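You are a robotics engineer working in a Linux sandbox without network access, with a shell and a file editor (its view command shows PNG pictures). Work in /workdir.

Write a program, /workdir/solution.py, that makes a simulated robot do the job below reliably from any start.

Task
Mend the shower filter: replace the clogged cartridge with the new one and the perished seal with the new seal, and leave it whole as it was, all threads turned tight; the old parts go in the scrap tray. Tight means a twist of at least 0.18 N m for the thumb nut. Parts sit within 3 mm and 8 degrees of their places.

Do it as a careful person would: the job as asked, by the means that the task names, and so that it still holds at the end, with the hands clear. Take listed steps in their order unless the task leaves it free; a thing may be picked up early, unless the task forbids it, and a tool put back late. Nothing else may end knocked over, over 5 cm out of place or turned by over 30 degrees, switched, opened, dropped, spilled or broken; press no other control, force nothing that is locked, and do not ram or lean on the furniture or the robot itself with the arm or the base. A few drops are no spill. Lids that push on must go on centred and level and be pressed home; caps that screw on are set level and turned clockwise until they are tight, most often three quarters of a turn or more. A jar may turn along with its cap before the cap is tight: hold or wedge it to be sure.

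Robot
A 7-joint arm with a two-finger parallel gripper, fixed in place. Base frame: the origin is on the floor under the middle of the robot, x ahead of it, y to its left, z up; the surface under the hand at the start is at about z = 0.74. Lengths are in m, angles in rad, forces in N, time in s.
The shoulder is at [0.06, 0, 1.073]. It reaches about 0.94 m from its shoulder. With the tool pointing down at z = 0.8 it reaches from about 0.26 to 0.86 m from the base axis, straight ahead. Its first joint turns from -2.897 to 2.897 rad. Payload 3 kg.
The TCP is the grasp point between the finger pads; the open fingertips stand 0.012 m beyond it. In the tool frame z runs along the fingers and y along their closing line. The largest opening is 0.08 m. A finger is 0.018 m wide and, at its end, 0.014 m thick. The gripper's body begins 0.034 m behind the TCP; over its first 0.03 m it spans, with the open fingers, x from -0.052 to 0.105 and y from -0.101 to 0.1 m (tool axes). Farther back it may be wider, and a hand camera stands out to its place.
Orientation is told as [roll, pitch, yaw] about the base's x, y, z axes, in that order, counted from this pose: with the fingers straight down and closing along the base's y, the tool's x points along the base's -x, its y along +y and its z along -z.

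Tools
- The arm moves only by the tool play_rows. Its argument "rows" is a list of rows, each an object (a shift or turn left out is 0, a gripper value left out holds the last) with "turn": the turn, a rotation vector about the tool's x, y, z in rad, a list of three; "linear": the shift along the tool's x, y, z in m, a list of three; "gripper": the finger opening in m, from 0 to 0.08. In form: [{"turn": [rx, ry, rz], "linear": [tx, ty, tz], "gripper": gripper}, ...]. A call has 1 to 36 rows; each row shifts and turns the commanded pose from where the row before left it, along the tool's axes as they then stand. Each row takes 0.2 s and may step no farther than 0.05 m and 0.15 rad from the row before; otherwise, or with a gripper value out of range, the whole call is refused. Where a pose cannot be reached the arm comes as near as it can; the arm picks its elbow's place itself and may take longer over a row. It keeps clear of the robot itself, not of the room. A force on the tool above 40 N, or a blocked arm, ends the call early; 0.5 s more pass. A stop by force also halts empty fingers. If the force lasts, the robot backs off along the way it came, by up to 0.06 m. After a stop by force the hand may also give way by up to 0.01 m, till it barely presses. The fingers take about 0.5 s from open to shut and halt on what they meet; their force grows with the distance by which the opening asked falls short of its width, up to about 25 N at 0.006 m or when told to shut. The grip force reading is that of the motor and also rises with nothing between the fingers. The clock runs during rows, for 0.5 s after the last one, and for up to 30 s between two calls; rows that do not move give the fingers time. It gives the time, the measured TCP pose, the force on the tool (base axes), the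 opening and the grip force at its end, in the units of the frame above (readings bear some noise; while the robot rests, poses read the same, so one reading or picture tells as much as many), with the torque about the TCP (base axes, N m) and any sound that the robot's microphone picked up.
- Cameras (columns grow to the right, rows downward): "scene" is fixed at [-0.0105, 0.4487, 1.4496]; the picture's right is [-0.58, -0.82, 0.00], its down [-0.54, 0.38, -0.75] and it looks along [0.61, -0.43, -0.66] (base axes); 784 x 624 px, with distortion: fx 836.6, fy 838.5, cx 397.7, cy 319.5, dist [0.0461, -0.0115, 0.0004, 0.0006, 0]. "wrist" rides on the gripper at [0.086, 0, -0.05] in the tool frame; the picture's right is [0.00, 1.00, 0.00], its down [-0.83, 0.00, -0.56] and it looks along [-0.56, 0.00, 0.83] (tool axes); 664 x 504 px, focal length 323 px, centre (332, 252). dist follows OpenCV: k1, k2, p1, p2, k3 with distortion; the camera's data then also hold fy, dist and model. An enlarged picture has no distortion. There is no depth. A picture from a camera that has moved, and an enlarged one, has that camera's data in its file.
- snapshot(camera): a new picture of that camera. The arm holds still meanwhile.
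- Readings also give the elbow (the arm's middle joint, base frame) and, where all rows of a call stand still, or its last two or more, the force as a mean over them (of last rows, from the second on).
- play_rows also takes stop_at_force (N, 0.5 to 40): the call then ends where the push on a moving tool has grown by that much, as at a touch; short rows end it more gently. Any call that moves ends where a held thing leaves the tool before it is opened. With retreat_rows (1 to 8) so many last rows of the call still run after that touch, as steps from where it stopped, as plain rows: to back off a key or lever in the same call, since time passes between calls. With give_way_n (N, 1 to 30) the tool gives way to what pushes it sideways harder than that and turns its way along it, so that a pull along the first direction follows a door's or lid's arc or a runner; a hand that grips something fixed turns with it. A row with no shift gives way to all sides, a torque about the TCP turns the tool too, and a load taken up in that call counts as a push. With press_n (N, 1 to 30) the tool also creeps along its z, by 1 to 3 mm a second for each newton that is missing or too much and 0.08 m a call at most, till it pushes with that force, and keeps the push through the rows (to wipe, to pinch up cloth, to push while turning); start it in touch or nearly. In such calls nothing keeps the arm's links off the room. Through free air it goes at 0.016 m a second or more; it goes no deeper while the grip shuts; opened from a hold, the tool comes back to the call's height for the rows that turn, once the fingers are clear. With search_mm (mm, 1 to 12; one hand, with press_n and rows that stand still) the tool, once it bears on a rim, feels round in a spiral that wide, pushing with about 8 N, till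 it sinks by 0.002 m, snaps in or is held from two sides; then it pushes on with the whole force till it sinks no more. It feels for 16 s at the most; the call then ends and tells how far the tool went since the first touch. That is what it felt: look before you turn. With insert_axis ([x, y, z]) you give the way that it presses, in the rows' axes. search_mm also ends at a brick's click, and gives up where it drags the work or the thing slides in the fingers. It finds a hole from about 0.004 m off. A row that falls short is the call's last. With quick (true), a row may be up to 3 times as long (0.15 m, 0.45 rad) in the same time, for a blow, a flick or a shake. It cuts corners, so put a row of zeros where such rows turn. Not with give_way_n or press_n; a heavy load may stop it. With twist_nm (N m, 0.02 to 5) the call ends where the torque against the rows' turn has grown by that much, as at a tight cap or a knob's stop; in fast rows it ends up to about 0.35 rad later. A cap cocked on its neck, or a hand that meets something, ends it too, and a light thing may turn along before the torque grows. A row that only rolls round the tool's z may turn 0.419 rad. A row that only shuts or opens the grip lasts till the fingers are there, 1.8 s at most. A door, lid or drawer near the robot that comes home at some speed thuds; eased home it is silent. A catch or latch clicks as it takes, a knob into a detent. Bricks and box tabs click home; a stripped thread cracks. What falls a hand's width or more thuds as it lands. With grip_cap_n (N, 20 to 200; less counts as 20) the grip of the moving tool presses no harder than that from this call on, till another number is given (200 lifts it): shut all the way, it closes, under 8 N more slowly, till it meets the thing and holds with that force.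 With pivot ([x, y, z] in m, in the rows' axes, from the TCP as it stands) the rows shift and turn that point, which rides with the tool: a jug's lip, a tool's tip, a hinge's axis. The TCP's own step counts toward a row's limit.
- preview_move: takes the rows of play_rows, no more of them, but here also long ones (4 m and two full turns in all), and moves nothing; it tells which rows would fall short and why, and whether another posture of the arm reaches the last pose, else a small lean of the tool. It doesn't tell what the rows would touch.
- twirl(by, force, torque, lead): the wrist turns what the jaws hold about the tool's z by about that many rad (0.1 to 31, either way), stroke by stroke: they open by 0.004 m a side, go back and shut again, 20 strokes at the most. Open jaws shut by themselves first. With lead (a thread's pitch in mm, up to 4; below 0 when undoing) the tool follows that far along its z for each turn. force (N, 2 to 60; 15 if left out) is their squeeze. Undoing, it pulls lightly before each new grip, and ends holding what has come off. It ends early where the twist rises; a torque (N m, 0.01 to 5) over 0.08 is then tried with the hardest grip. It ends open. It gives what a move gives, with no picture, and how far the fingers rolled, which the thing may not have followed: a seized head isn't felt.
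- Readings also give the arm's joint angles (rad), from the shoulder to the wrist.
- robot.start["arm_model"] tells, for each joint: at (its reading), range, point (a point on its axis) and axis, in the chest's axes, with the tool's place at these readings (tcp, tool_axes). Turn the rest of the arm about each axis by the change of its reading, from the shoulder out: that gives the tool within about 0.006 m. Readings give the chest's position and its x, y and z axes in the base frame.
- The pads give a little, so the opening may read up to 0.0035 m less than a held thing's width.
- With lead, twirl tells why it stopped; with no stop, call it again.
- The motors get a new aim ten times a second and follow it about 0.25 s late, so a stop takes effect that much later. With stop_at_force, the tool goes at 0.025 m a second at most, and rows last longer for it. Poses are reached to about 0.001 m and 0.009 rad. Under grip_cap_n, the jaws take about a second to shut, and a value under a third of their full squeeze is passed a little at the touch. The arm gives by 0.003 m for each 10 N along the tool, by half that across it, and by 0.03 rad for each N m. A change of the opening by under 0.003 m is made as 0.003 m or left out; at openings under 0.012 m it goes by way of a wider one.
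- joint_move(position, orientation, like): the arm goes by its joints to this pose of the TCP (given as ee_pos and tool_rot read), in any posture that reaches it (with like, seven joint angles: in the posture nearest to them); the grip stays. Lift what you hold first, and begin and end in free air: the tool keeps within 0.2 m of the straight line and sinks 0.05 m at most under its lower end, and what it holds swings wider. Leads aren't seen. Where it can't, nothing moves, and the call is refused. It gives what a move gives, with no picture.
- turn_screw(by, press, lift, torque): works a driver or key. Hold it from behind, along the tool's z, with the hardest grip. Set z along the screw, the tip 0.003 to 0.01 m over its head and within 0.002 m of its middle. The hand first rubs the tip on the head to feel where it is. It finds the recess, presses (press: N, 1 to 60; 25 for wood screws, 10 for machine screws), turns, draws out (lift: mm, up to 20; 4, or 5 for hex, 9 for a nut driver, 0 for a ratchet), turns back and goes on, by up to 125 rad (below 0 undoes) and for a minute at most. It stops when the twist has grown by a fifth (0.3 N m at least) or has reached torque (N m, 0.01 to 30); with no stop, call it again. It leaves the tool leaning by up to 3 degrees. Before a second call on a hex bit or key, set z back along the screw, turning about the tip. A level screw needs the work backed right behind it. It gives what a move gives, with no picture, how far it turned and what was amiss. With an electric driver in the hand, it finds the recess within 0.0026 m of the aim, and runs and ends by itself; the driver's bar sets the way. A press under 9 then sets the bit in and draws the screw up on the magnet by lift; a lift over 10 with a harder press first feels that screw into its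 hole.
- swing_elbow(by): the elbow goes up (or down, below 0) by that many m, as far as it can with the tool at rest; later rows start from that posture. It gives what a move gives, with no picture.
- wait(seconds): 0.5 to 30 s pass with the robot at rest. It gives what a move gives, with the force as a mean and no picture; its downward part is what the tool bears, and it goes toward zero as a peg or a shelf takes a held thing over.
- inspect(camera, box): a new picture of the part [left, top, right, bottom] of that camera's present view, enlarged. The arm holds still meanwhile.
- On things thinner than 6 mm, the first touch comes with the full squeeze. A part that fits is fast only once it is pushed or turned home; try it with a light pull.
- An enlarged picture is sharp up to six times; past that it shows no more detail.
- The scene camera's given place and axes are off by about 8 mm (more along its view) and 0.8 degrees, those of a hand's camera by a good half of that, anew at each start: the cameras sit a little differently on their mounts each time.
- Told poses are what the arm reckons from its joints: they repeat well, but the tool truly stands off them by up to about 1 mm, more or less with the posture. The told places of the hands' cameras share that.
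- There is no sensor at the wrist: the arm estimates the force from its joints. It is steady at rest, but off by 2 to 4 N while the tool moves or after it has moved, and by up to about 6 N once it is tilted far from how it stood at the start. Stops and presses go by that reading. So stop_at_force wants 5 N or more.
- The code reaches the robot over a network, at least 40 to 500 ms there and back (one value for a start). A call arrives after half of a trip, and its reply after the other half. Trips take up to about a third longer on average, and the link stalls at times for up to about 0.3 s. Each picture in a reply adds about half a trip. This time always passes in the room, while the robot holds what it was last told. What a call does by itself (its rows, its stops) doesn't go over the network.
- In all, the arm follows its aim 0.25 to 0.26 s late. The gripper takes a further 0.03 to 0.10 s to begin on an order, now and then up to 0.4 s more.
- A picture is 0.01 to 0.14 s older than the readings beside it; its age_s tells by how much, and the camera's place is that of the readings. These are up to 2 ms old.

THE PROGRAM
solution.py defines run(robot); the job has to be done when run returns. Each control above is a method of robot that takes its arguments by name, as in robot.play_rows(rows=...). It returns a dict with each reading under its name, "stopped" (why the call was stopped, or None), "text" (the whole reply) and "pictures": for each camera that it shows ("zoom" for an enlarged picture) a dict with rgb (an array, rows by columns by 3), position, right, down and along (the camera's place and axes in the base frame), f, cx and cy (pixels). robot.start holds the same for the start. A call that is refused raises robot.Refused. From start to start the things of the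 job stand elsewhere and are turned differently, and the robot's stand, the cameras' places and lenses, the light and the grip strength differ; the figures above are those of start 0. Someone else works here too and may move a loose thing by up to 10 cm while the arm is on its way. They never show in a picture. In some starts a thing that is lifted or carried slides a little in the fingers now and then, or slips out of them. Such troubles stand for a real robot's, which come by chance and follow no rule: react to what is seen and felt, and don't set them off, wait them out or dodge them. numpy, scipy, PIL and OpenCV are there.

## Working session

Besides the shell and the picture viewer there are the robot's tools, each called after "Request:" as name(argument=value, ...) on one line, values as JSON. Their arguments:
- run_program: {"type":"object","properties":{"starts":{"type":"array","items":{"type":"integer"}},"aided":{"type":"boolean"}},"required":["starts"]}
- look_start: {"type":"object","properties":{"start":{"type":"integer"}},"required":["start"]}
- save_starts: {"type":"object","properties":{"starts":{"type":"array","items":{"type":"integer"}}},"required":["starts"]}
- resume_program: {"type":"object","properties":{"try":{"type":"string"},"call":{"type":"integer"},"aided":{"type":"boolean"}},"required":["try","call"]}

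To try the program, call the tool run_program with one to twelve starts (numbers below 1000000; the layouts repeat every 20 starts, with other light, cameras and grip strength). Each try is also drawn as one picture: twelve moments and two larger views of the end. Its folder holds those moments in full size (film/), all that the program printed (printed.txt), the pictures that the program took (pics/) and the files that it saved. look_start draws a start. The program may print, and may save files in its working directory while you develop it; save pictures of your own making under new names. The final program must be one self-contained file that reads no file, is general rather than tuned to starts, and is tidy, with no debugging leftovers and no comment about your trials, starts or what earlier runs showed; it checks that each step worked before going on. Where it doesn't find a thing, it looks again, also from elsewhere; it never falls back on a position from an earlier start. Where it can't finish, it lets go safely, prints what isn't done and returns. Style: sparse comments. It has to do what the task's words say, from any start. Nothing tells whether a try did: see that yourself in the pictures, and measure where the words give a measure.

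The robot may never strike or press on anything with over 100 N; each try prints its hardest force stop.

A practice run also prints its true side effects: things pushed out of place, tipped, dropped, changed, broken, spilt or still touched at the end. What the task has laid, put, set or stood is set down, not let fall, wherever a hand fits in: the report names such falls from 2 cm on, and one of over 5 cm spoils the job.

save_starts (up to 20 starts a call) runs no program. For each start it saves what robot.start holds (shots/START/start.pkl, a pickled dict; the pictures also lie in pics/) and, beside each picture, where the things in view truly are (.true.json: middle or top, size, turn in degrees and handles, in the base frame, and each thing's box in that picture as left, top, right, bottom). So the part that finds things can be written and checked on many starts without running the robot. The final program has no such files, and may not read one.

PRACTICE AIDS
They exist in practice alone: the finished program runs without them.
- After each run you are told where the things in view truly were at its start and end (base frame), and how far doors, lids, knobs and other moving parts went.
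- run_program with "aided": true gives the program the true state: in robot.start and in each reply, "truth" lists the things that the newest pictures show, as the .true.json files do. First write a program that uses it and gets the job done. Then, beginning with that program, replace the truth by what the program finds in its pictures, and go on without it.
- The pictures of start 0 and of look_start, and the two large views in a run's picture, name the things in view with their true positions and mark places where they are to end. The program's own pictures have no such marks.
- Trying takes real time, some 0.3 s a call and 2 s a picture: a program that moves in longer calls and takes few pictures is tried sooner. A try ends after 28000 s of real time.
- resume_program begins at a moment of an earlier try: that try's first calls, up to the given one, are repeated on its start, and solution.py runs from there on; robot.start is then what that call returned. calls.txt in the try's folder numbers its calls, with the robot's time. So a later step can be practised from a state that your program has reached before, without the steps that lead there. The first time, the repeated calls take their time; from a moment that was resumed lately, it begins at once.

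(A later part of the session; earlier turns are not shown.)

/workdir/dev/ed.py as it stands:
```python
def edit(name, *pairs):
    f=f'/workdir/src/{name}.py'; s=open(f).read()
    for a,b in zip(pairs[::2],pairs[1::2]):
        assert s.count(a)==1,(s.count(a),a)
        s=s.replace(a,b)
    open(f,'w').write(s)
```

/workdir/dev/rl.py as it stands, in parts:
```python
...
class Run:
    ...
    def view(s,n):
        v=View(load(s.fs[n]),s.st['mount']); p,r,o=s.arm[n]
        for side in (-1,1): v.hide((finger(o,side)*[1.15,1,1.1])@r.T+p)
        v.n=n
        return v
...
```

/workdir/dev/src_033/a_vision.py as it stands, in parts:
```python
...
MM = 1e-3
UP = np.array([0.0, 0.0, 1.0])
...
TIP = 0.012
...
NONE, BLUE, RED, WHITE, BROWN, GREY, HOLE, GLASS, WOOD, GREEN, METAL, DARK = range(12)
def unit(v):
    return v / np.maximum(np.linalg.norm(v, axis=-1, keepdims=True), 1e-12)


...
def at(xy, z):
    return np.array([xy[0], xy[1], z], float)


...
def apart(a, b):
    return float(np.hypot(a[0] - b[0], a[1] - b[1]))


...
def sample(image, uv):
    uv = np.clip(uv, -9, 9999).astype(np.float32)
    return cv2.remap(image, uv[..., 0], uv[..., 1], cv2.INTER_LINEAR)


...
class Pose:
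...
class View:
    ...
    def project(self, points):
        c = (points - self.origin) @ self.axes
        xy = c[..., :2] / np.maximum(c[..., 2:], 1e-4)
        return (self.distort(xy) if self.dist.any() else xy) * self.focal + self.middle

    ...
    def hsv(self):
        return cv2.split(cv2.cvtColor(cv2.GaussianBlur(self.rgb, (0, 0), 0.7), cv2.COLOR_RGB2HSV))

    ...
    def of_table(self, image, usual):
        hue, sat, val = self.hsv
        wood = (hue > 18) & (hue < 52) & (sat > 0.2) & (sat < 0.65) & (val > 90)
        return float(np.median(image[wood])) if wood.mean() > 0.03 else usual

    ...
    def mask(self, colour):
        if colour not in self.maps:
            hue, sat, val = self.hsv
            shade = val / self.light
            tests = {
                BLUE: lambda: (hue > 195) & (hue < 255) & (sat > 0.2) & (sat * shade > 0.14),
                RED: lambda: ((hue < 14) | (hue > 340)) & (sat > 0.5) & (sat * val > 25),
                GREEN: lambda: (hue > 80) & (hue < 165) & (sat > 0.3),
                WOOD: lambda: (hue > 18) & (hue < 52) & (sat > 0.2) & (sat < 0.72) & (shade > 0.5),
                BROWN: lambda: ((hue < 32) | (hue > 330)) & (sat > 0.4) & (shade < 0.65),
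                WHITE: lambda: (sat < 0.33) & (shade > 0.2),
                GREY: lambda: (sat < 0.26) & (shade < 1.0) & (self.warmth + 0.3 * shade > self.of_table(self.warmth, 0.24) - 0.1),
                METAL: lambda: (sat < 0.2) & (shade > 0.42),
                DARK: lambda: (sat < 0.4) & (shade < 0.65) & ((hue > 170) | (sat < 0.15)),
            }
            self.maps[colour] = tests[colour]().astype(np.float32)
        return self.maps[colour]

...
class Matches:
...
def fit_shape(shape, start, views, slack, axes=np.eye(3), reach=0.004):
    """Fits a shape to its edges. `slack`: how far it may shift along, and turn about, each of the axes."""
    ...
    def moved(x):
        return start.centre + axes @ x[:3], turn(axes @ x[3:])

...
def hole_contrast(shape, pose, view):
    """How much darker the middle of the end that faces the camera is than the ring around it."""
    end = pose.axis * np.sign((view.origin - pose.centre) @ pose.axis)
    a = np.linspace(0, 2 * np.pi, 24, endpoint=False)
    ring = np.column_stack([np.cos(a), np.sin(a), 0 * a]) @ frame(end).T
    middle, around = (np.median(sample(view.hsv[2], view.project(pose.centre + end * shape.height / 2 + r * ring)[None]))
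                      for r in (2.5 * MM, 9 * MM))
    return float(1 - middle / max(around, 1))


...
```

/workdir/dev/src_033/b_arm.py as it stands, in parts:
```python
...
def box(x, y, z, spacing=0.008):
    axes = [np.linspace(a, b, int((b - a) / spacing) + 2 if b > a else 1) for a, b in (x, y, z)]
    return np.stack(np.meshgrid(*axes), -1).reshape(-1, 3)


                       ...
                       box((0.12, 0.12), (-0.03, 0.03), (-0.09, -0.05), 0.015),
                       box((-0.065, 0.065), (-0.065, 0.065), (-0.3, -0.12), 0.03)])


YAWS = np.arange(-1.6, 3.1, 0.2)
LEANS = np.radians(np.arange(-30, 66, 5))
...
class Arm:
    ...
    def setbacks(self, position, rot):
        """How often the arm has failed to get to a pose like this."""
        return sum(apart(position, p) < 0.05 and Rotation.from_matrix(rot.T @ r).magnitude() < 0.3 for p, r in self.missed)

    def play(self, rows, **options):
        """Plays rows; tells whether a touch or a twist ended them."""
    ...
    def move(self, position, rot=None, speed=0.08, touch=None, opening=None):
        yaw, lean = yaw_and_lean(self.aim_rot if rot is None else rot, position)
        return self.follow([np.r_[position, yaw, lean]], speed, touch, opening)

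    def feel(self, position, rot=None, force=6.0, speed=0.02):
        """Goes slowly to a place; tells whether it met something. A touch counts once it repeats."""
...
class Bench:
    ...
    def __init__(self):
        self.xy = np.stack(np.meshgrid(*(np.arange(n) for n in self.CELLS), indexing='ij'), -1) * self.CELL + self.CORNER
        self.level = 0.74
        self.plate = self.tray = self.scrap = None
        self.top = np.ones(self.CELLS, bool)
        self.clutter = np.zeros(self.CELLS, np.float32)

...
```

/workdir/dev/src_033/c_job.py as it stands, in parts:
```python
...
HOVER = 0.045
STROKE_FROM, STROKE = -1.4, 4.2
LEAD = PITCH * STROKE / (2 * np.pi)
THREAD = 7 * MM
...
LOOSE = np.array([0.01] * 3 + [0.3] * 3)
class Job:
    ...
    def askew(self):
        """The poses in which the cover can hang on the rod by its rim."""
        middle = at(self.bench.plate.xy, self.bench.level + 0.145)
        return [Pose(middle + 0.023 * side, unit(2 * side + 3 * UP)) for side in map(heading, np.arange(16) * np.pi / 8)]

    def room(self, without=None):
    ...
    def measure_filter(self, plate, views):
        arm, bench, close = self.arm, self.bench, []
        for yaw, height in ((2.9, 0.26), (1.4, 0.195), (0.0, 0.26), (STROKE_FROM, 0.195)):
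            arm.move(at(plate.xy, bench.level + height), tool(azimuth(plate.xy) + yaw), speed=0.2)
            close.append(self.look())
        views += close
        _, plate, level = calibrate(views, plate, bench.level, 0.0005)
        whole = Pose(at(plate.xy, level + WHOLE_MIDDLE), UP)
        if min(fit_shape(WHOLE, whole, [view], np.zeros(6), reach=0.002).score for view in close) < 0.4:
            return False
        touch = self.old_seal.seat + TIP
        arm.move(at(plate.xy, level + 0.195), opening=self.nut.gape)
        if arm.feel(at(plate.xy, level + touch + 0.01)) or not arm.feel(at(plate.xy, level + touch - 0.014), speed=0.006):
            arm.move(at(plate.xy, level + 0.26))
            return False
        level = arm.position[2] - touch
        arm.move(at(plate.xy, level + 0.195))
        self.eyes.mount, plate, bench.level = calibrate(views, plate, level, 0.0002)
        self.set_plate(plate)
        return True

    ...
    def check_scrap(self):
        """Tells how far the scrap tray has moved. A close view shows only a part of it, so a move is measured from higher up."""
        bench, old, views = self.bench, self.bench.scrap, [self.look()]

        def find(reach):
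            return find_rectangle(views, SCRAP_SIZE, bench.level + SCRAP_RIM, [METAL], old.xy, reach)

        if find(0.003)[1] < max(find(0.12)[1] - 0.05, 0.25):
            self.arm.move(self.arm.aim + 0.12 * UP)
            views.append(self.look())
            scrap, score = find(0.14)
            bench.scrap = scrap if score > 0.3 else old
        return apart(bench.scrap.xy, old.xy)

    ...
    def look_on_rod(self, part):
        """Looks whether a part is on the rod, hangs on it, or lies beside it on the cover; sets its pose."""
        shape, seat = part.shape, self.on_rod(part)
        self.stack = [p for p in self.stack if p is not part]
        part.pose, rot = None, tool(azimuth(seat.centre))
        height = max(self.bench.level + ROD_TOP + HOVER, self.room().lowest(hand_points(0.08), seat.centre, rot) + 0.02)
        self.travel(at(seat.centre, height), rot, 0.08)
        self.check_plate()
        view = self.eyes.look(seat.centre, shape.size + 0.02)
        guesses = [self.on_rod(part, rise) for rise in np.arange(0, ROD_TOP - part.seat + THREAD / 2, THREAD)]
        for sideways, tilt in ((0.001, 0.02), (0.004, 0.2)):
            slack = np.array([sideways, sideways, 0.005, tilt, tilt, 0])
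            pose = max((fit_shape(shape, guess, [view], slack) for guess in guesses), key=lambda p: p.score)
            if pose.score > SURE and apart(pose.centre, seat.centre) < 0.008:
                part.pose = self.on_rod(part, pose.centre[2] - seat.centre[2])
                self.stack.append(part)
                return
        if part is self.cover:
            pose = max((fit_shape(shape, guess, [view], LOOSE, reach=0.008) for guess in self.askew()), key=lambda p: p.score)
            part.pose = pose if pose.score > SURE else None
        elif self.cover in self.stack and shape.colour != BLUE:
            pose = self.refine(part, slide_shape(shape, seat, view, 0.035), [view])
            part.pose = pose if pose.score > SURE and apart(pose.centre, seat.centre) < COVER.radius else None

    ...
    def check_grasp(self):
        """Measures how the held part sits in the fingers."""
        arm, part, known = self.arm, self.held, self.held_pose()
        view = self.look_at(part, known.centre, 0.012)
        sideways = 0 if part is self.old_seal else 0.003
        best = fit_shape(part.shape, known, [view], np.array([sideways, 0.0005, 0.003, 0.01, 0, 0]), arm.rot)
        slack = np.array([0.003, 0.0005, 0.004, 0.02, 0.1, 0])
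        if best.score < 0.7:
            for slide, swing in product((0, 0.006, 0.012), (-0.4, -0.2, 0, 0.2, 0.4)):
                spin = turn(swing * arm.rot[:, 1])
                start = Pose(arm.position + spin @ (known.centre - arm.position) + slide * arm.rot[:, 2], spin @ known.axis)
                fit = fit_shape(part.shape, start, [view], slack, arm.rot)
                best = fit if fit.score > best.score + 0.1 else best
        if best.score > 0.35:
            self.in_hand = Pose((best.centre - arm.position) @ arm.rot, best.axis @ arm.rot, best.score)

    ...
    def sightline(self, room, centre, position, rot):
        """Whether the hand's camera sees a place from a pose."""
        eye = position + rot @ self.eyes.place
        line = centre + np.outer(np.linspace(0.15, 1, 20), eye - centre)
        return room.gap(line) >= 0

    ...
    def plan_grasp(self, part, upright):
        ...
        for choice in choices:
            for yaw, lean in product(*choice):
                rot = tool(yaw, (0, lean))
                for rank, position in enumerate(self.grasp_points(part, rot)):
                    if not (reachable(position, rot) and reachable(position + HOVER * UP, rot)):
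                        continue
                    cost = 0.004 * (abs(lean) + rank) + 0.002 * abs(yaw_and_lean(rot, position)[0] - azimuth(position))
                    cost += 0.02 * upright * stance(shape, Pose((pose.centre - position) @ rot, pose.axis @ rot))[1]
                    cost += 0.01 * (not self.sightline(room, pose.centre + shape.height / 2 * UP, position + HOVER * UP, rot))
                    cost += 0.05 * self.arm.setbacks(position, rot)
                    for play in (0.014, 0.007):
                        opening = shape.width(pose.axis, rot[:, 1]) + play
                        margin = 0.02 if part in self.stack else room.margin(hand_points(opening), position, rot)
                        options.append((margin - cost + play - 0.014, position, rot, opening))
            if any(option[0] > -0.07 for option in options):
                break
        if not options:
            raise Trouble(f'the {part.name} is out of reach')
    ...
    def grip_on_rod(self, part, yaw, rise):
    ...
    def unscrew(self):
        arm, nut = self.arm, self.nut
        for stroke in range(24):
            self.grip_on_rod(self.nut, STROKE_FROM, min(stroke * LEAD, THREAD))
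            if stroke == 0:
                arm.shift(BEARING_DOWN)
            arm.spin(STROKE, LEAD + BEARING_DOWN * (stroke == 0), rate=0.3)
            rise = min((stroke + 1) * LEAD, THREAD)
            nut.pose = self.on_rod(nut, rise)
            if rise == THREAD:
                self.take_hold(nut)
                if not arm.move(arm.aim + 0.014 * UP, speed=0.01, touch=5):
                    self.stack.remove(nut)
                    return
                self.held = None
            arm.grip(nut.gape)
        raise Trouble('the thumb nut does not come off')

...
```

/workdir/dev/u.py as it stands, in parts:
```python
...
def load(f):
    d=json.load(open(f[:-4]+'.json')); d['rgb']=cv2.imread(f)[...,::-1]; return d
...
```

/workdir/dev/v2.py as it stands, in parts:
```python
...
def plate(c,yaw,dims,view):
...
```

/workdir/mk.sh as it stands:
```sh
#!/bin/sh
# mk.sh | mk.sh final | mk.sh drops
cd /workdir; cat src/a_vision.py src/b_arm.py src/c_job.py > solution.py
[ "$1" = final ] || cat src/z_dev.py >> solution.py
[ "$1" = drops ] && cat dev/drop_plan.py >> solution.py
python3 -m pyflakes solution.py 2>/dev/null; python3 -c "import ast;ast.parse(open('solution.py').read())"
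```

```bash
cd /workdir/dev; python3 - <<'E'
from ed import edit
edit('a_vision',
"""                GREY: lambda: (sat < 0.26) & (shade < 1.0) & (self.warmth + 0.3 * shade > self.of_table(self.warmth, 0.24) - 0.1),
""",
"""                GREY: lambda: ((sat < 0.26) & (shade < 1.0)
                               & (self.warmth + 0.3 * shade > self.of_table(self.warmth, 0.24) - 0.1)),
""",
"""    middle, around = (np.median(sample(view.hsv[2], view.project(pose.centre + end * shape.height / 2 + r * ring)[None]))
                      for r in (2.5 * MM, 9 * MM))
""",
"""    face = pose.centre + end * shape.height / 2
    middle, around = (np.median(sample(view.hsv[2], view.project(face + r * ring)[None])) for r in (2.5 * MM, 9 * MM))
""")
edit('b_arm',
"""        return sum(apart(position, p) < 0.05 and Rotation.from_matrix(rot.T @ r).magnitude() < 0.3 for p, r in self.missed)
""",
"""        return sum(apart(position, p) < 0.05 and Rotation.from_matrix(rot.T @ r).magnitude() < 0.3
                   for p, r in self.missed)
""",
"""        self.xy = np.stack(np.meshgrid(*(np.arange(n) for n in self.CELLS), indexing='ij'), -1) * self.CELL + self.CORNER
""",
"""        self.xy = np.moveaxis(np.indices(self.CELLS), 0, -1) * self.CELL + self.CORNER
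""",
"""                       box((-0.065, 0.065), (-0.065, 0.065), (-0.3, -0.12), 0.03)])


YAWS""",
"""                       box((-0.065, 0.065), (-0.065, 0.065), (-0.3, -0.12), 0.03)])
YAWS""")
edit('c_job',
"""        return [Pose(middle + 0.023 * side, unit(2 * side + 3 * UP)) for side in map(heading, np.arange(16) * np.pi / 8)]
""",
"""        sides = map(heading, np.arange(16) * np.pi / 8)
        return [Pose(middle + 0.023 * side, unit(2 * side + 3 * UP)) for side in sides]
""",
"""        touch = self.old_seal.seat + TIP
        arm.move(at(plate.xy, level + 0.195), opening=self.nut.gape)
        if arm.feel(at(plate.xy, level + touch + 0.01)) or not arm.feel(at(plate.xy, level + touch - 0.014), speed=0.006):
""",
"""        touch = self.old_seal.seat + TIP  # the fingertips on the cover tell the table's height
        expected = at(plate.xy, level + touch)
        arm.move(at(plate.xy, level + 0.195), opening=self.nut.gape)
        if arm.feel(expected + 0.01 * UP) or not arm.feel(expected - 0.014 * UP, speed=0.006):
""",
'''        """Tells how far the scrap tray has moved. A close view shows only a part of it, so a move is measured from higher up."""
''',
'''        """Tells how far the scrap tray has moved. A move is measured from higher up, where all of it shows."""
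''',
"""            pose = max((fit_shape(shape, guess, [view], LOOSE, reach=0.008) for guess in self.askew()), key=lambda p: p.score)
""",
"""            fits = [fit_shape(shape, guess, [view], LOOSE, reach=0.008) for guess in self.askew()]
            pose = max(fits, key=lambda p: p.score)
""",
"""                start = Pose(arm.position + spin @ (known.centre - arm.position) + slide * arm.rot[:, 2], spin @ known.axis)
                fit = fit_shape(part.shape, start, [view], slack, arm.rot)
""",
"""                centre = arm.position + spin @ (known.centre - arm.position) + slide * arm.rot[:, 2]
                fit = fit_shape(part.shape, Pose(centre, spin @ known.axis), [view], slack, arm.rot)
""",
"""                    cost += 0.01 * (not self.sightline(room, pose.centre + shape.height / 2 * UP, position + HOVER * UP, rot))
""",
"""                    top = pose.centre + shape.height / 2 * UP
                    cost += 0.01 * (not self.sightline(room, top, position + HOVER * UP, rot))
""",
"""            self.grip_on_rod(self.nut, STROKE_FROM, min(stroke * LEAD, THREAD))""",
"""            self.grip_on_rod(nut, STROKE_FROM, min(stroke * LEAD, THREAD))""")
E
cd ..; python3 - <<'E'
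import numpy as np
a=np.stack(np.meshgrid(*(np.arange(n) for n in (480,680)), indexing='ij'), -1)*0.0025+np.array([0.05,-.75])
b=np.moveaxis(np.indices((480,680)),0,-1)*0.0025+np.array([0.05,-.75])
print(np.array_equal(a,b), a.flags['C_CONTIGUOUS'], b.flags['C_CONTIGUOUS'])
E
```

```text
True True False
```

```bash
cd /workdir/dev; python3 - <<'E'
from ed import edit
edit('b_arm',"np.moveaxis(np.indices(self.CELLS), 0, -1)","np.stack(np.indices(self.CELLS), -1)")
import numpy as np
a=np.stack(np.meshgrid(*(np.arange(n) for n in (480,680)), indexing='ij'), -1)*0.0025+np.array([0.05,-.75])
b=np.stack(np.indices((480,680)),-1)*0.0025+np.array([0.05,-.75])
print(np.array_equal(a,b), a.flags['C_CONTIGUOUS'], b.flags['C_CONTIGUOUS'])
E
cd ..; ./mk.sh final; awk 'length>120 {print FILENAME": "FNR": "length}' solution.py; wc solution.py; grep -n "open(\|truth\|print(" solution.py
```

```text
True True True
 1646  9230 77952 solution.py
1429:            print(f'Not done: the {part.name} may not be in the scrap tray ({trouble}).')
1642:        print(f'Stopped: {trouble}. Not done: {", ".join(name for name, _ in steps)}.')
1646:        print(f'The hand is not clear: {trouble}.')
```

Request:
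run_program(starts=[20,21,22,23,24,25,26,27,28,29,30,31], aided=false)

```text
start 20: the program ran to its end; ended at 767 s after 430 calls; force stops 0; side effects: none; picture: runs/034_start20/film.png
truly, at the start (base frame, m): filter head middle [0.559, 0.132, 0.817], turned -124.0 degrees; carbon block middle [0.559, 0.132, 0.811], turned -124.0 degrees; new cartridge middle [0.594, -0.095, 0.762], turned -93.0 degrees; filter cover middle [0.559, 0.132, 0.828], turned -124.0 degrees; new seal middle [0.59, -0.165, 0.748], turned -93.0 degrees; thumb nut middle [0.559, 0.132, 0.89], turned -124.0 degrees; clogged cartridge middle [0.559, 0.132, 0.847], turned -124.0 degrees; perished seal middle [0.559, 0.132, 0.875], turned -124.0 degrees; scrap top [0.594, 0.347, 0.744], turned -84.0 degrees; scrap tray middle [0.594, 0.347, 0.754], turned -84.0 degrees
truly, at the end (base frame, m): filter head middle [0.564, 0.134, 0.817], turned -128.0 degrees; carbon block middle [0.564, 0.135, 0.811], turned -127.0 degrees; new cartridge middle [0.564, 0.135, 0.847], turned -59.0 degrees; filter cover middle [0.564, 0.134, 0.828], turned -120.0 degrees; new seal middle [0.564, 0.134, 0.875], turned -123.0 degrees; thumb nut middle [0.564, 0.134, 0.89], turned -154.0 degrees; clogged cartridge middle [0.608, 0.337, 0.762], turned -105.0 degrees; perished seal middle [0.591, 0.385, 0.748], turned -33.0 degrees; scrap top [0.594, 0.347, 0.744], turned -84.0 degrees; scrap tray middle [0.594, 0.347, 0.754], turned -84.0 degrees; filter leaflet middle [0.862, 0.026, 0.873], turned -73.0 degrees; filter tray middle [0.592, -0.125, 0.745], turned -93.0 degrees

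start 21: the program ran to its end; ended at 695 s after 471 calls; force stops 0; side effects: none; picture: runs/034_start21/film.png
truly, at the start (base frame, m): filter head middle [0.601, 0.217, 0.817], turned -53.0 degrees; carbon block middle [0.601, 0.217, 0.811], turned -53.0 degrees; new cartridge middle [0.662, 0.007, 0.762], turned -82.0 degrees; filter cover middle [0.601, 0.217, 0.828], turned -53.0 degrees; new seal middle [0.672, -0.063, 0.748], turned -82.0 degrees; thumb nut middle [0.601, 0.217, 0.89], turned -53.0 degrees; clogged cartridge middle [0.601, 0.217, 0.847], turned -53.0 degrees; perished seal middle [0.601, 0.217, 0.875], turned -53.0 degrees; scrap top [0.677, 0.471, 0.744], turned -70.0 degrees; filter tray middle [0.666, -0.023, 0.745], turned -82.0 degrees
truly, at the end (base frame, m): filter head middle [0.602, 0.219, 0.817], turned -53.0 degrees; carbon block middle [0.602, 0.218, 0.811], turned -56.0 degrees; new cartridge middle [0.602, 0.218, 0.847], turned -45.0 degrees; filter cover middle [0.602, 0.218, 0.828], turned 24.0 degrees; new seal middle [0.602, 0.218, 0.875], turned -80.0 degrees; thumb nut middle [0.602, 0.219, 0.89], turned -80.0 degrees; clogged cartridge middle [0.68, 0.462, 0.762], turned -41.0 degrees; perished seal middle [0.663, 0.511, 0.748], turned 34.0 degrees; scrap top [0.677, 0.471, 0.744], turned -70.0 degrees; filter tray middle [0.666, -0.023, 0.745], turned -82.0 degrees; scrap tray middle [0.677, 0.471, 0.754], turned -70.0 degrees; filter leaflet middle [0.967, 0.227, 0.873], turned -110.0 degrees

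start 22: the program ran to its end; ended at 674 s after 421 calls; force stops 0; side effects: none; picture: runs/034_start22/film.png
truly, at the start (base frame, m): filter head middle [0.788, 0.154, 0.817], turned -114.0 degrees; carbon block middle [0.788, 0.154, 0.811], turned -114.0 degrees; new cartridge middle [0.73, -0.046, 0.762], turned -102.0 degrees; filter cover middle [0.788, 0.154, 0.828], turned -114.0 degrees; new seal middle [0.716, -0.115, 0.748], turned -102.0 degrees; thumb nut middle [0.788, 0.154, 0.89], turned -114.0 degrees; clogged cartridge middle [0.788, 0.154, 0.847], turned -114.0 degrees; perished seal middle [0.788, 0.154, 0.875], turned -114.0 degrees; scrap top [0.714, 0.365, 0.744], turned -83.0 degrees; filter tray middle [0.724, -0.076, 0.745], turned -102.0 degrees
truly, at the end (base frame, m): filter head middle [0.799, 0.146, 0.817], turned -107.0 degrees; carbon block middle [0.799, 0.147, 0.811], turned -107.0 degrees; new cartridge middle [0.798, 0.146, 0.847], turned -69.0 degrees; filter cover middle [0.799, 0.146, 0.828], turned -96.0 degrees; new seal middle [0.799, 0.146, 0.875], turned 133.0 degrees; thumb nut middle [0.799, 0.146, 0.89], turned 109.0 degrees; clogged cartridge middle [0.715, 0.359, 0.762], turned -92.0 degrees; perished seal middle [0.709, 0.405, 0.748], turned -3.0 degrees; scrap top [0.714, 0.366, 0.744], turned -83.0 degrees; filter leaflet middle [1.061, 0.2, 0.873], turned -89.0 degrees; scrap tray middle [0.714, 0.366, 0.754], turned -83.0 degrees; filter tray middle [0.724, -0.076, 0.745], turned -102.0 degrees

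start 23: the program ran to its end; ended at 600 s after 417 calls; force stops 0; side effects: none; picture: runs/034_start23/film.png
truly, at the start (base frame, m): filter head middle [0.661, 0.08, 0.817], turned -84.0 degrees; carbon block middle [0.661, 0.08, 0.811], turned -84.0 degrees; new cartridge middle [0.731, -0.086, 0.762], turned -91.0 degrees; filter cover middle [0.661, 0.08, 0.828], turned -84.0 degrees; new seal middle [0.73, -0.156, 0.748], turned -91.0 degrees; thumb nut middle [0.661, 0.08, 0.89], turned -84.0 degrees; clogged cartridge middle [0.661, 0.08, 0.847], turned -84.0 degrees; perished seal middle [0.661, 0.08, 0.875], turned -84.0 degrees; scrap top [0.71, 0.322, 0.744], turned -116.0 degrees; scrap tray middle [0.71, 0.322, 0.754], turned -116.0 degrees
truly, at the end (base frame, m): filter head middle [0.666, 0.082, 0.817], turned -79.0 degrees; carbon block middle [0.666, 0.083, 0.811], turned -79.0 degrees; new cartridge middle [0.666, 0.083, 0.847], turned -61.0 degrees; filter cover middle [0.666, 0.082, 0.828], turned -67.0 degrees; new seal middle [0.666, 0.082, 0.875], turned -121.0 degrees; thumb nut middle [0.666, 0.082, 0.89], turned 123.0 degrees; clogged cartridge middle [0.707, 0.314, 0.762], turned -83.0 degrees; perished seal middle [0.73, 0.359, 0.748], turned -35.0 degrees; scrap top [0.71, 0.322, 0.744], turned -116.0 degrees; filter tray middle [0.731, -0.116, 0.745], turned -91.0 degrees; scrap tray middle [0.71, 0.322, 0.754], turned -116.0 degrees

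start 24: the program ran to its end; ended at 604 s after 423 calls; force stops 0; side effects: none; picture: runs/034_start24/film.png
truly, at the start (base frame, m): filter head middle [0.554, 0.13, 0.817], turned -53.0 degrees; carbon block middle [0.554, 0.13, 0.811], turned -53.0 degrees; new cartridge middle [0.582, -0.031, 0.762], turned -89.0 degrees; filter cover middle [0.554, 0.13, 0.828], turned -53.0 degrees; new seal middle [0.584, -0.101, 0.748], turned -89.0 degrees; thumb nut middle [0.554, 0.13, 0.89], turned -53.0 degrees; clogged cartridge middle [0.554, 0.13, 0.847], turned -53.0 degrees; perished seal middle [0.554, 0.13, 0.875], turned -53.0 degrees; scrap top [0.569, 0.408, 0.744], turned -59.0 degrees; filter tray middle [0.583, -0.061, 0.745], turned -89.0 degrees; scrap tray middle [0.569, 0.408, 0.754], turned -59.0 degrees; filter leaflet middle [0.853, 0.114, 0.873], turned -93.0 degrees
truly, at the end (base frame, m): filter head middle [0.555, 0.128, 0.817], turned -51.0 degrees; carbon block middle [0.555, 0.128, 0.811], turned -51.0 degrees; new cartridge middle [0.555, 0.128, 0.847], turned -52.0 degrees; filter cover middle [0.555, 0.128, 0.828], turned -50.0 degrees; new seal middle [0.556, 0.128, 0.875], turned -67.0 degrees; thumb nut middle [0.555, 0.128, 0.89], turned -81.0 degrees; clogged cartridge middle [0.578, 0.395, 0.762], turned -27.0 degrees; perished seal middle [0.551, 0.44, 0.748], turned 44.0 degrees; scrap top [0.569, 0.408, 0.744], turned -59.0 degrees; filter tray middle [0.583, -0.061, 0.745], turned -88.0 degrees; filter leaflet middle [0.853, 0.114, 0.873], turned -93.0 degrees; scrap tray middle [0.569, 0.408, 0.754], turned -59.0 degrees

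start 25: the program ran to its end; ended at 668 s after 417 calls; force stops 0; side effects: none; picture: runs/034_start25/film.png
truly, at the start (base frame, m): filter head middle [0.656, 0.059, 0.817], turned -82.0 degrees; carbon block middle [0.656, 0.059, 0.811], turned -82.0 degrees; new cartridge middle [0.637, -0.135, 0.762], turned -94.0 degrees; filter cover middle [0.656, 0.059, 0.828], turned -82.0 degrees; new seal middle [0.632, -0.205, 0.748], turned -94.0 degrees; thumb nut middle [0.656, 0.059, 0.89], turned -82.0 degrees; clogged cartridge middle [0.656, 0.059, 0.847], turned -82.0 degrees; perished seal middle [0.656, 0.059, 0.875], turned -82.0 degrees; scrap top [0.606, 0.266, 0.744], turned -71.0 degrees; filter tray middle [0.635, -0.165, 0.745], turned -94.0 degrees
truly, at the end (base frame, m): filter head middle [0.662, 0.061, 0.817], turned -80.0 degrees; carbon block middle [0.662, 0.062, 0.811], turned -79.0 degrees; new cartridge middle [0.662, 0.061, 0.847], turned -61.0 degrees; filter cover middle [0.662, 0.062, 0.828], turned -81.0 degrees; new seal middle [0.662, 0.06, 0.875], turned -76.0 degrees; thumb nut middle [0.662, 0.061, 0.89], turned -110.0 degrees; clogged cartridge middle [0.609, 0.255, 0.762], turned -60.0 degrees; perished seal middle [0.594, 0.303, 0.748], turned 13.0 degrees; scrap top [0.606, 0.266, 0.744], turned -71.0 degrees; scrap tray middle [0.606, 0.266, 0.754], turned -71.0 degrees; filter leaflet middle [0.933, 0.168, 0.873], turned -89.0 degrees; filter tray middle [0.635, -0.165, 0.745], turned -94.0 degrees

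start 26: the program ran to its end; ended at 585 s after 419 calls; force stops 0; side effects: none; picture: runs/034_start26/film.png
truly, at the start (base frame, m): filter head middle [0.64, 0.083, 0.817], turned -101.0 degrees; carbon block middle [0.64, 0.083, 0.811], turned -101.0 degrees; new cartridge middle [0.662, -0.11, 0.762], turned -72.0 degrees; filter cover middle [0.64, 0.083, 0.828], turned -101.0 degrees; new seal middle [0.683, -0.176, 0.748], turned -72.0 degrees; thumb nut middle [0.64, 0.083, 0.89], turned -101.0 degrees; clogged cartridge middle [0.64, 0.083, 0.847], turned -101.0 degrees; perished seal middle [0.64, 0.083, 0.875], turned -101.0 degrees; scrap top [0.681, 0.336, 0.744], turned -110.0 degrees; filter tray middle [0.671, -0.138, 0.745], turned -72.0 degrees
truly, at the end (base frame, m): filter head middle [0.643, 0.082, 0.817], turned -102.0 degrees; carbon block middle [0.643, 0.081, 0.811], turned -103.0 degrees; new cartridge middle [0.642, 0.081, 0.847], turned -42.0 degrees; filter cover middle [0.642, 0.082, 0.828], turned -94.0 degrees; new seal middle [0.643, 0.082, 0.875], turned -73.0 degrees; thumb nut middle [0.643, 0.082, 0.89], turned -140.0 degrees; clogged cartridge middle [0.679, 0.329, 0.762], turned -106.0 degrees; perished seal middle [0.697, 0.373, 0.748], turned -35.0 degrees; scrap top [0.681, 0.336, 0.744], turned -110.0 degrees; filter tray middle [0.671, -0.138, 0.745], turned -72.0 degrees; scrap tray middle [0.681, 0.336, 0.754], turned -110.0 degrees; filter leaflet middle [0.993, 0.064, 0.873], turned -89.0 degrees

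start 27: the program ran to its end; ended at 763 s after 421 calls; force stops 0; side effects: none; picture: runs/034_start27/film.png
truly, at the start (base frame, m): filter head middle [0.555, 0.163, 0.817], turned -140.0 degrees; carbon block middle [0.555, 0.163, 0.811], turned -140.0 degrees; new cartridge middle [0.699, -0.039, 0.762], turned -96.0 degrees; filter cover middle [0.555, 0.163, 0.828], turned -140.0 degrees; new seal middle [0.691, -0.108, 0.748], turned -96.0 degrees; thumb nut middle [0.555, 0.163, 0.89], turned -140.0 degrees; clogged cartridge middle [0.555, 0.163, 0.847], turned -140.0 degrees; perished seal middle [0.555, 0.163, 0.875], turned -140.0 degrees; scrap top [0.662, 0.361, 0.744], turned -81.0 degrees
truly, at the end (base frame, m): filter head middle [0.557, 0.16, 0.817], turned -74.0 degrees; carbon block middle [0.557, 0.159, 0.811], turned -75.0 degrees; new cartridge middle [0.557, 0.159, 0.847], turned -60.0 degrees; filter cover middle [0.557, 0.16, 0.828], turned -63.0 degrees; new seal middle [0.557, 0.16, 0.875], turned 122.0 degrees; thumb nut middle [0.557, 0.16, 0.89], turned -91.0 degrees; clogged cartridge middle [0.665, 0.354, 0.762], turned -64.0 degrees; perished seal middle [0.657, 0.403, 0.748], turned 10.0 degrees; scrap top [0.662, 0.361, 0.744], turned -81.0 degrees; scrap tray middle [0.662, 0.361, 0.754], turned -81.0 degrees; filter tray middle [0.696, -0.069, 0.745], turned -96.0 degrees

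start 28: the program ran to its end; ended at 660 s after 429 calls; force stops 0; side effects: none; picture: runs/034_start28/film.png
truly, at the start (base frame, m): filter head middle [0.594, 0.261, 0.817], turned -70.0 degrees; carbon block middle [0.594, 0.261, 0.811], turned -70.0 degrees; new cartridge middle [0.752, -0.017, 0.762], turned -108.0 degrees; filter cover middle [0.594, 0.261, 0.828], turned -70.0 degrees; new seal middle [0.73, -0.083, 0.748], turned -108.0 degrees; thumb nut middle [0.594, 0.261, 0.89], turned -70.0 degrees; clogged cartridge middle [0.594, 0.261, 0.847], turned -70.0 degrees; perished seal middle [0.594, 0.261, 0.875], turned -70.0 degrees; scrap top [0.718, 0.456, 0.744], turned -84.0 degrees
truly, at the end (base frame, m): filter head middle [0.604, 0.265, 0.817], turned -74.0 degrees; carbon block middle [0.605, 0.266, 0.811], turned -76.0 degrees; new cartridge middle [0.604, 0.266, 0.847], turned -70.0 degrees; filter cover middle [0.604, 0.266, 0.828], turned -63.0 degrees; new seal middle [0.605, 0.265, 0.875], turned 139.0 degrees; thumb nut middle [0.604, 0.265, 0.89], turned -109.0 degrees; clogged cartridge middle [0.719, 0.435, 0.762], turned -44.0 degrees; perished seal middle [0.686, 0.473, 0.748], turned -83.0 degrees; scrap top [0.719, 0.457, 0.744], turned -84.0 degrees; scrap tray middle [0.719, 0.457, 0.754], turned -84.0 degrees; filter tray middle [0.743, -0.045, 0.745], turned -108.0 degrees; filter leaflet middle [1.012, 0.256, 0.873], turned -87.0 degrees

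start 29: the program ran to its end; ended at 791 s after 443 calls; force stops 0; side effects: none; picture: runs/034_start29/film.png
truly, at the start (base frame, m): filter head middle [0.61, 0.035, 0.817], turned -75.0 degrees; carbon block middle [0.61, 0.035, 0.811], turned -75.0 degrees; new cartridge middle [0.544, -0.202, 0.762], turned -87.0 degrees; filter cover middle [0.61, 0.035, 0.828], turned -75.0 degrees; new seal middle [0.547, -0.272, 0.748], turned -87.0 degrees; thumb nut middle [0.61, 0.035, 0.89], turned -75.0 degrees; clogged cartridge middle [0.61, 0.035, 0.847], turned -75.0 degrees; perished seal middle [0.61, 0.035, 0.875], turned -75.0 degrees; scrap top [0.508, 0.253, 0.744], turned -110.0 degrees; filter tray middle [0.545, -0.232, 0.745], turned -87.0 degrees; scrap tray middle [0.508, 0.253, 0.754], turned -110.0 degrees
truly, at the end (base frame, m): filter head middle [0.612, 0.039, 0.817], turned -73.0 degrees; carbon block middle [0.613, 0.04, 0.811], turned -73.0 degrees; new cartridge middle [0.613, 0.04, 0.847], turned -48.0 degrees; filter cover middle [0.613, 0.039, 0.828], turned -56.0 degrees; new seal middle [0.613, 0.039, 0.875], turned -148.0 degrees; thumb nut middle [0.612, 0.039, 0.89], turned -86.0 degrees; clogged cartridge middle [0.509, 0.254, 0.762], turned -94.0 degrees; perished seal middle [0.515, 0.287, 0.748], turned -6.0 degrees; scrap top [0.509, 0.254, 0.744], turned -110.0 degrees; filter leaflet middle [0.844, 0.01, 0.873], turned -84.0 degrees; scrap tray middle [0.509, 0.254, 0.754], turned -110.0 degrees; filter tray middle [0.546, -0.232, 0.745], turned -87.0 degrees

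start 30: the program ran to its end; ended at 630 s after 434 calls; force stops 0; side effects: none; picture: runs/034_start30/film.png
truly, at the start (base frame, m): filter head middle [0.529, 0.038, 0.817], turned -73.0 degrees; carbon block middle [0.529, 0.038, 0.811], turned -73.0 degrees; new cartridge middle [0.568, -0.149, 0.762], turned -81.0 degrees; filter cover middle [0.529, 0.038, 0.828], turned -73.0 degrees; new seal middle [0.579, -0.218, 0.748], turned -81.0 degrees; thumb nut middle [0.529, 0.038, 0.89], turned -73.0 degrees; clogged cartridge middle [0.529, 0.038, 0.847], turned -73.0 degrees; perished seal middle [0.529, 0.038, 0.875], turned -73.0 degrees; scrap top [0.556, 0.23, 0.744], turned -85.0 degrees; filter tray middle [0.572, -0.179, 0.745], turned -81.0 degrees
truly, at the end (base frame, m): filter head middle [0.535, 0.042, 0.817], turned -68.0 degrees; carbon block middle [0.535, 0.043, 0.811], turned -67.0 degrees; new cartridge middle [0.535, 0.043, 0.847], turned -45.0 degrees; filter cover middle [0.535, 0.043, 0.828], turned -56.0 degrees; new seal middle [0.536, 0.043, 0.875], turned -151.0 degrees; thumb nut middle [0.535, 0.042, 0.89], turned 142.0 degrees; clogged cartridge middle [0.548, 0.223, 0.762], turned -48.0 degrees; perished seal middle [0.554, 0.271, 0.748], turned 24.0 degrees; scrap top [0.556, 0.23, 0.744], turned -85.0 degrees; scrap tray middle [0.556, 0.23, 0.754], turned -85.0 degrees; filter tray middle [0.573, -0.179, 0.745], turned -81.0 degrees; filter leaflet middle [0.9, 0.118, 0.873], turned -97.0 degrees

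start 31: the program ran to its end; ended at 619 s after 433 calls; force stops 0; side effects: none; picture: runs/034_start31/film.png
truly, at the start (base frame, m): filter head middle [0.667, 0.019, 0.817], turned -116.0 degrees; carbon block middle [0.667, 0.019, 0.811], turned -116.0 degrees; new cartridge middle [0.595, -0.189, 0.762], turned -86.0 degrees; filter cover middle [0.667, 0.019, 0.828], turned -116.0 degrees; new seal middle [0.6, -0.259, 0.748], turned -86.0 degrees; thumb nut middle [0.667, 0.019, 0.89], turned -116.0 degrees; clogged cartridge middle [0.667, 0.019, 0.847], turned -116.0 degrees; perished seal middle [0.667, 0.019, 0.875], turned -116.0 degrees; scrap top [0.594, 0.23, 0.744], turned -81.0 degrees; scrap tray middle [0.594, 0.23, 0.754], turned -81.0 degrees
truly, at the end (base frame, m): filter head middle [0.653, 0.024, 0.817], turned -114.0 degrees; carbon block middle [0.652, 0.024, 0.811], turned -114.0 degrees; new cartridge middle [0.652, 0.023, 0.847], turned -54.0 degrees; filter cover middle [0.652, 0.024, 0.828], turned -110.0 degrees; new seal middle [0.653, 0.024, 0.875], turned -158.0 degrees; thumb nut middle [0.653, 0.024, 0.89], turned 85.0 degrees; clogged cartridge middle [0.597, 0.221, 0.762], turned -96.0 degrees; perished seal middle [0.59, 0.269, 0.748], turned -19.0 degrees; scrap top [0.594, 0.231, 0.744], turned -81.0 degrees; filter leaflet middle [0.905, -0.035, 0.873], turned -84.0 degrees; scrap tray middle [0.594, 0.231, 0.754], turned -81.0 degrees; filter tray middle [0.597, -0.219, 0.745], turned -86.0 degrees
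```

View /workdir/runs/034_start27/film.png

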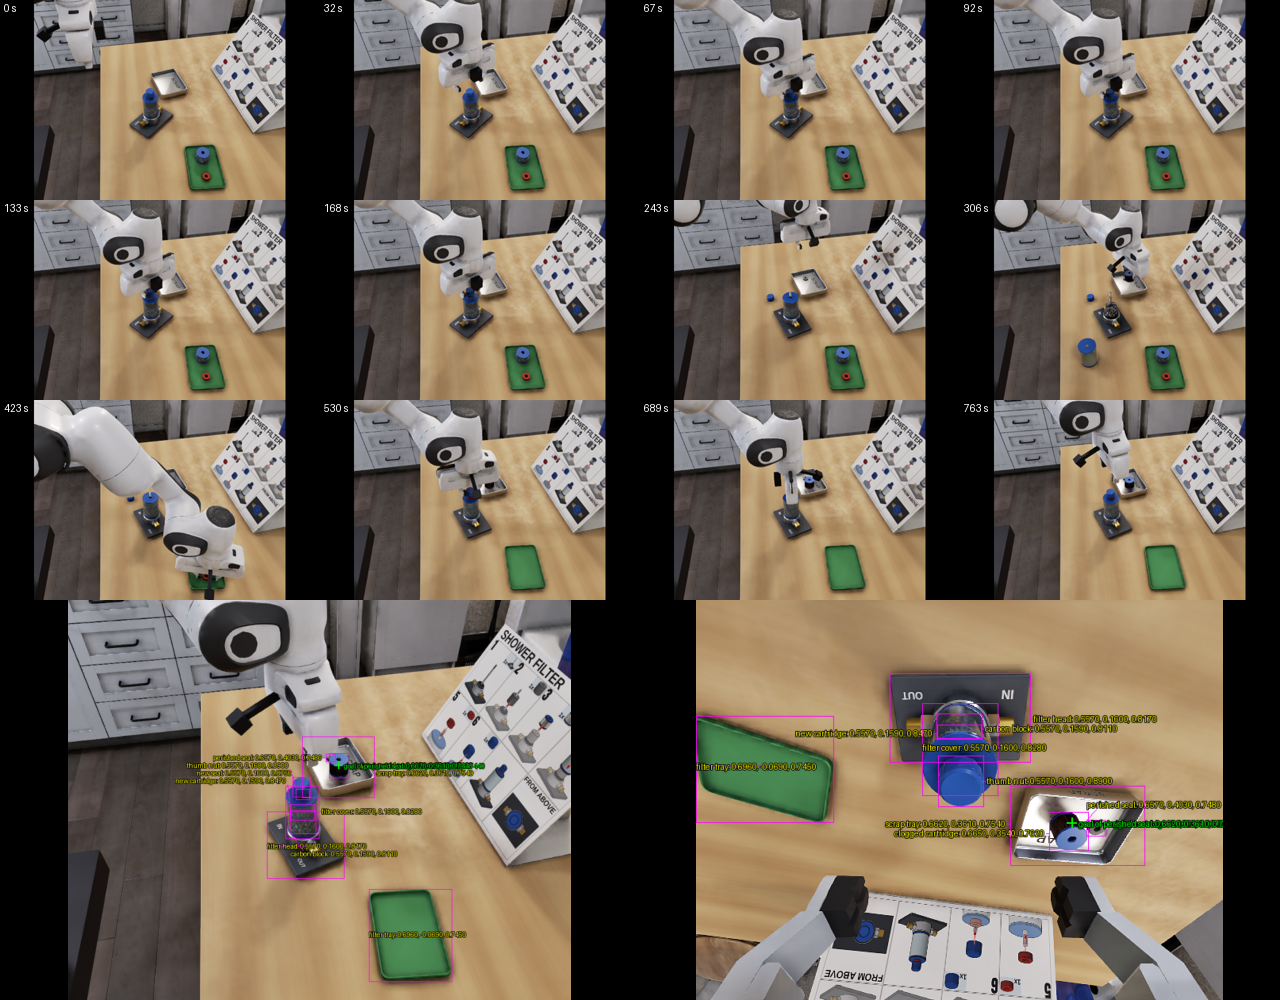

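```bash
cd /workdir; cat runs/034_start*/printed.txt | head; ls runs/034_start27 runs/034_start27/film; ls runs/034_start27/pics | grep png | head -40 | tr '\n' ' '; sed -n 20,60p runs/034_start27/calls.txt | tr '\n' ';'
```

```text
runs/034_start27:
calls.txt
film
film.png
pics
printed.txt
solution.py

runs/034_start27/film:
00_0s.png
01_32s.png
02_67s.png
03_92s.png
04_133s.png
05_168s.png
06_243s.png
07_306s.png
08_423s.png
09_530s.png
10_689s.png
11_763s.png
000_scene.png 000_wrist.png 003_wrist.png 006_wrist.png 008_wrist.png 011_wrist.png 013_wrist.png 016_wrist.png 019_wrist.png 030_wrist.png 040_wrist.png 047_wrist.png 056_wrist.png 063_wrist.png 071_wrist.png 079_wrist.png 087_wrist.png 094_wrist.png 103_wrist.png 110_zoom.png 118_zoom.png 122_wrist.png 128_zoom.png 130_wrist.png 131_zoom.png 143_wrist.png 149_zoom.png 151_zoom.png 159_zoom.png 162_wrist.png 168_zoom.png 170_wrist.png 171_zoom.png 179_zoom.png 183_zoom.png 186_zoom.png 188_wrist.png 190_zoom.png 203_wrist.png 204_zoom.png 20 45.4 s play_rows;21 47.6 s play_rows;22 51.1 s play_rows;23 51.6 s snapshot;24 55.1 s play_rows;25 56.6 s play_rows;26 58.0 s play_rows;27 62.0 s play_rows;28 64.0 s play_rows;29 67.2 s play_rows;30 67.7 s snapshot;31 69.2 s play_rows;32 70.8 s play_rows;33 74.8 s play_rows;34 76.4 s play_rows;35 79.6 s play_rows;36 80.1 s snapshot;37 81.6 s play_rows;38 83.2 s play_rows;39 87.2 s play_rows;40 89.2 s play_rows;41 92.4 s play_rows;42 92.9 s snapshot;43 94.3 s play_rows;44 95.9 s play_rows;45 100.0 s play_rows;46 101.6 s play_rows;47 104.8 s play_rows;48 105.3 s snapshot;49 106.7 s play_rows;50 108.3 s play_rows;51 112.3 s play_rows;52 113.9 s play_rows;53 117.1 s play_rows;54 117.7 s snapshot;55 119.1 s play_rows;56 120.7 s play_rows;57 124.7 s play_rows;58 126.1 s play_rows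;59 129.3 s play_rows;60 129.8 s snapshot;
```

```bash
cd /workdir; python3 - <<'E'
from PIL import Image, ImageDraw
import glob,json
fs=['019','030','040','047','056','063','071','079','087','094','103']
W,H=332,252
im=Image.new('RGB',(W*4,H*3))
for i,f in enumerate(fs):
    p=Image.open(f'runs/034_start27/pics/{f}_wrist.png').convert('RGB').resize((W,H))
    ImageDraw.Draw(p).text((4,4),f,fill=(255,255,0))
    im.paste(p,((i%4)*W,(i//4)*H))
    j=json.load(open(f'runs/034_start27/pics/{f}_wrist.json'))
    print(f,j.get('position'), j.get('right'))
im.save('dev/m.png')
E
sed -n 60,110p runs/034_start27/calls.txt | tr '\n' ';'
```

```text
019 [0.5189, 0.2397, 0.9853] [0.8983, 0.4394, -0.0032]
030 [0.519, 0.2385, 0.9844] [0.8983, 0.4392, -0.0029]
040 [0.5198, 0.2382, 0.9461] [0.9004, 0.4351, -0.0002]
047 [0.5184, 0.2393, 0.9472] [0.8971, 0.4417, -0.0025]
056 [0.5204, 0.2386, 0.9477] [0.905, 0.4254, 0.0004]
063 [0.5195, 0.2369, 0.9486] [0.9003, 0.4352, 0.0024]
071 [0.5198, 0.2363, 0.9497] [0.8989, 0.4383, -0.0029]
079 [0.5193, 0.2374, 0.9499] [0.9001, 0.4355, -0.0024]
087 [0.5195, 0.2361, 0.9515] [0.9008, 0.4341, 0.0011]
094 [0.5189, 0.2371, 0.9518] [0.8993, 0.4375, -0.0003]
103 [0.52, 0.2357, 0.9548] [0.9005, 0.435, 0.0011]
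60 129.8 s snapshot;61 131.3 s play_rows;62 132.8 s play_rows;63 136.8 s play_rows;64 138.4 s play_rows;65 141.6 s play_rows;66 142.1 s snapshot;67 143.7 s play_rows;68 145.8 s play_rows;69 149.7 s play_rows;70 151.3 s play_rows;71 154.5 s play_rows;72 155.1 s snapshot;73 156.5 s play_rows;74 158.1 s play_rows;75 162.1 s play_rows;76 163.9 s play_rows;77 165.3 s play_rows;78 168.5 s play_rows;79 169.0 s snapshot;80 170.4 s play_rows;81 172.0 s play_rows;82 176.0 s play_rows;83 178.6 s play_rows;84 187.1 s play_rows;85 187.7 s inspect;86 189.7 s play_rows;87 192.2 s play_rows;88 193.6 s play_rows;89 195.5 s play_rows;90 197.1 s play_rows;91 199.1 s play_rows;92 199.6 s inspect;93 202.9 s play_rows;94 205.5 s play_rows;95 206.0 s snapshot;96 207.8 s play_rows;97 210.7 s play_rows;98 212.3 s play_rows;99 214.9 s play_rows;100 215.4 s inspect;101 223.9 s play_rows;102 224.3 s snapshot;103 225.3 s inspect;104 228.7 s play_rows;105 230.5 s play_rows;106 231.9 s play_rows;107 234.4 s play_rows;108 235.8 s play_rows;109 237.7 s play_rows;110 239.2 s play_rows;
```

View /workdir/dev/m.png

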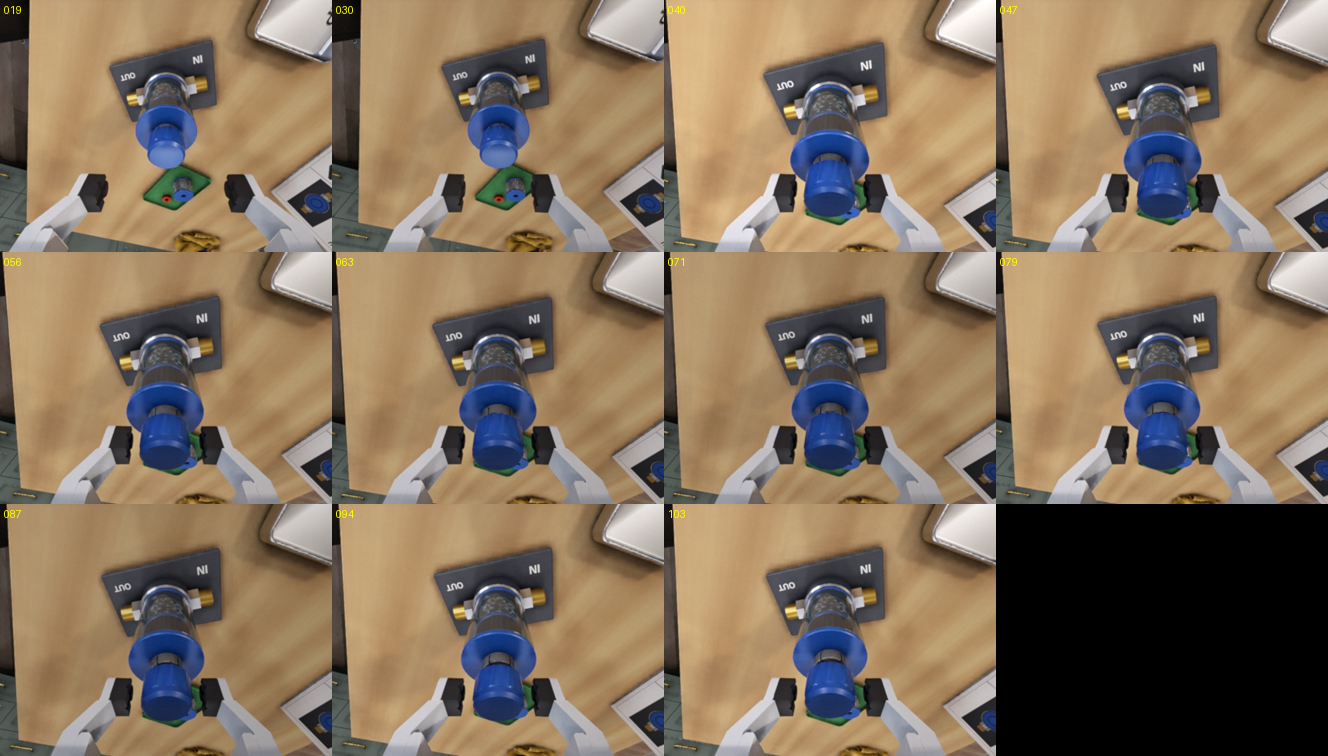

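```bash
cd /workdir; python3 - <<'E'
from PIL import Image, ImageDraw
import glob,json
fs=sorted(glob.glob('runs/034_start27/film/*.png'))
im=Image.new('RGB',(300*4,280*3))
for i,f in enumerate(fs):
    p=Image.open(f).convert('RGB'); w,h=p.size
    p=p.crop((int(w*.3),int(h*.38),int(w*.65),int(h*.78))).resize((300,280))
    ImageDraw.Draw(p).text((4,4),f.split('/')[-1],fill=(255,255,0))
    im.paste(p,((i%4)*300,(i//4)*280))
im.save('dev/m.png')
fs=[f for f in sorted(glob.glob('runs/034_start27/pics/*_wrist.png')) if int(f.split('/')[-1][:3])>100][:16]
W,H=332,252
im=Image.new('RGB',(W*4,H*4))
import math
for i,f in enumerate(fs):
    p=Image.open(f).convert('RGB').resize((W,H))
    j=json.load(open(f[:-3]+'json'))
    ImageDraw.Draw(p).text((4,4),f.split('/')[-1]+' right %.0f'%math.degrees(math.atan2(j['right'][1],j['right'][0])),fill=(255,255,0))
    im.paste(p,((i%4)*W,(i//4)*H))
im.save('dev/m2.png')
E
```

```text
(no output)
```

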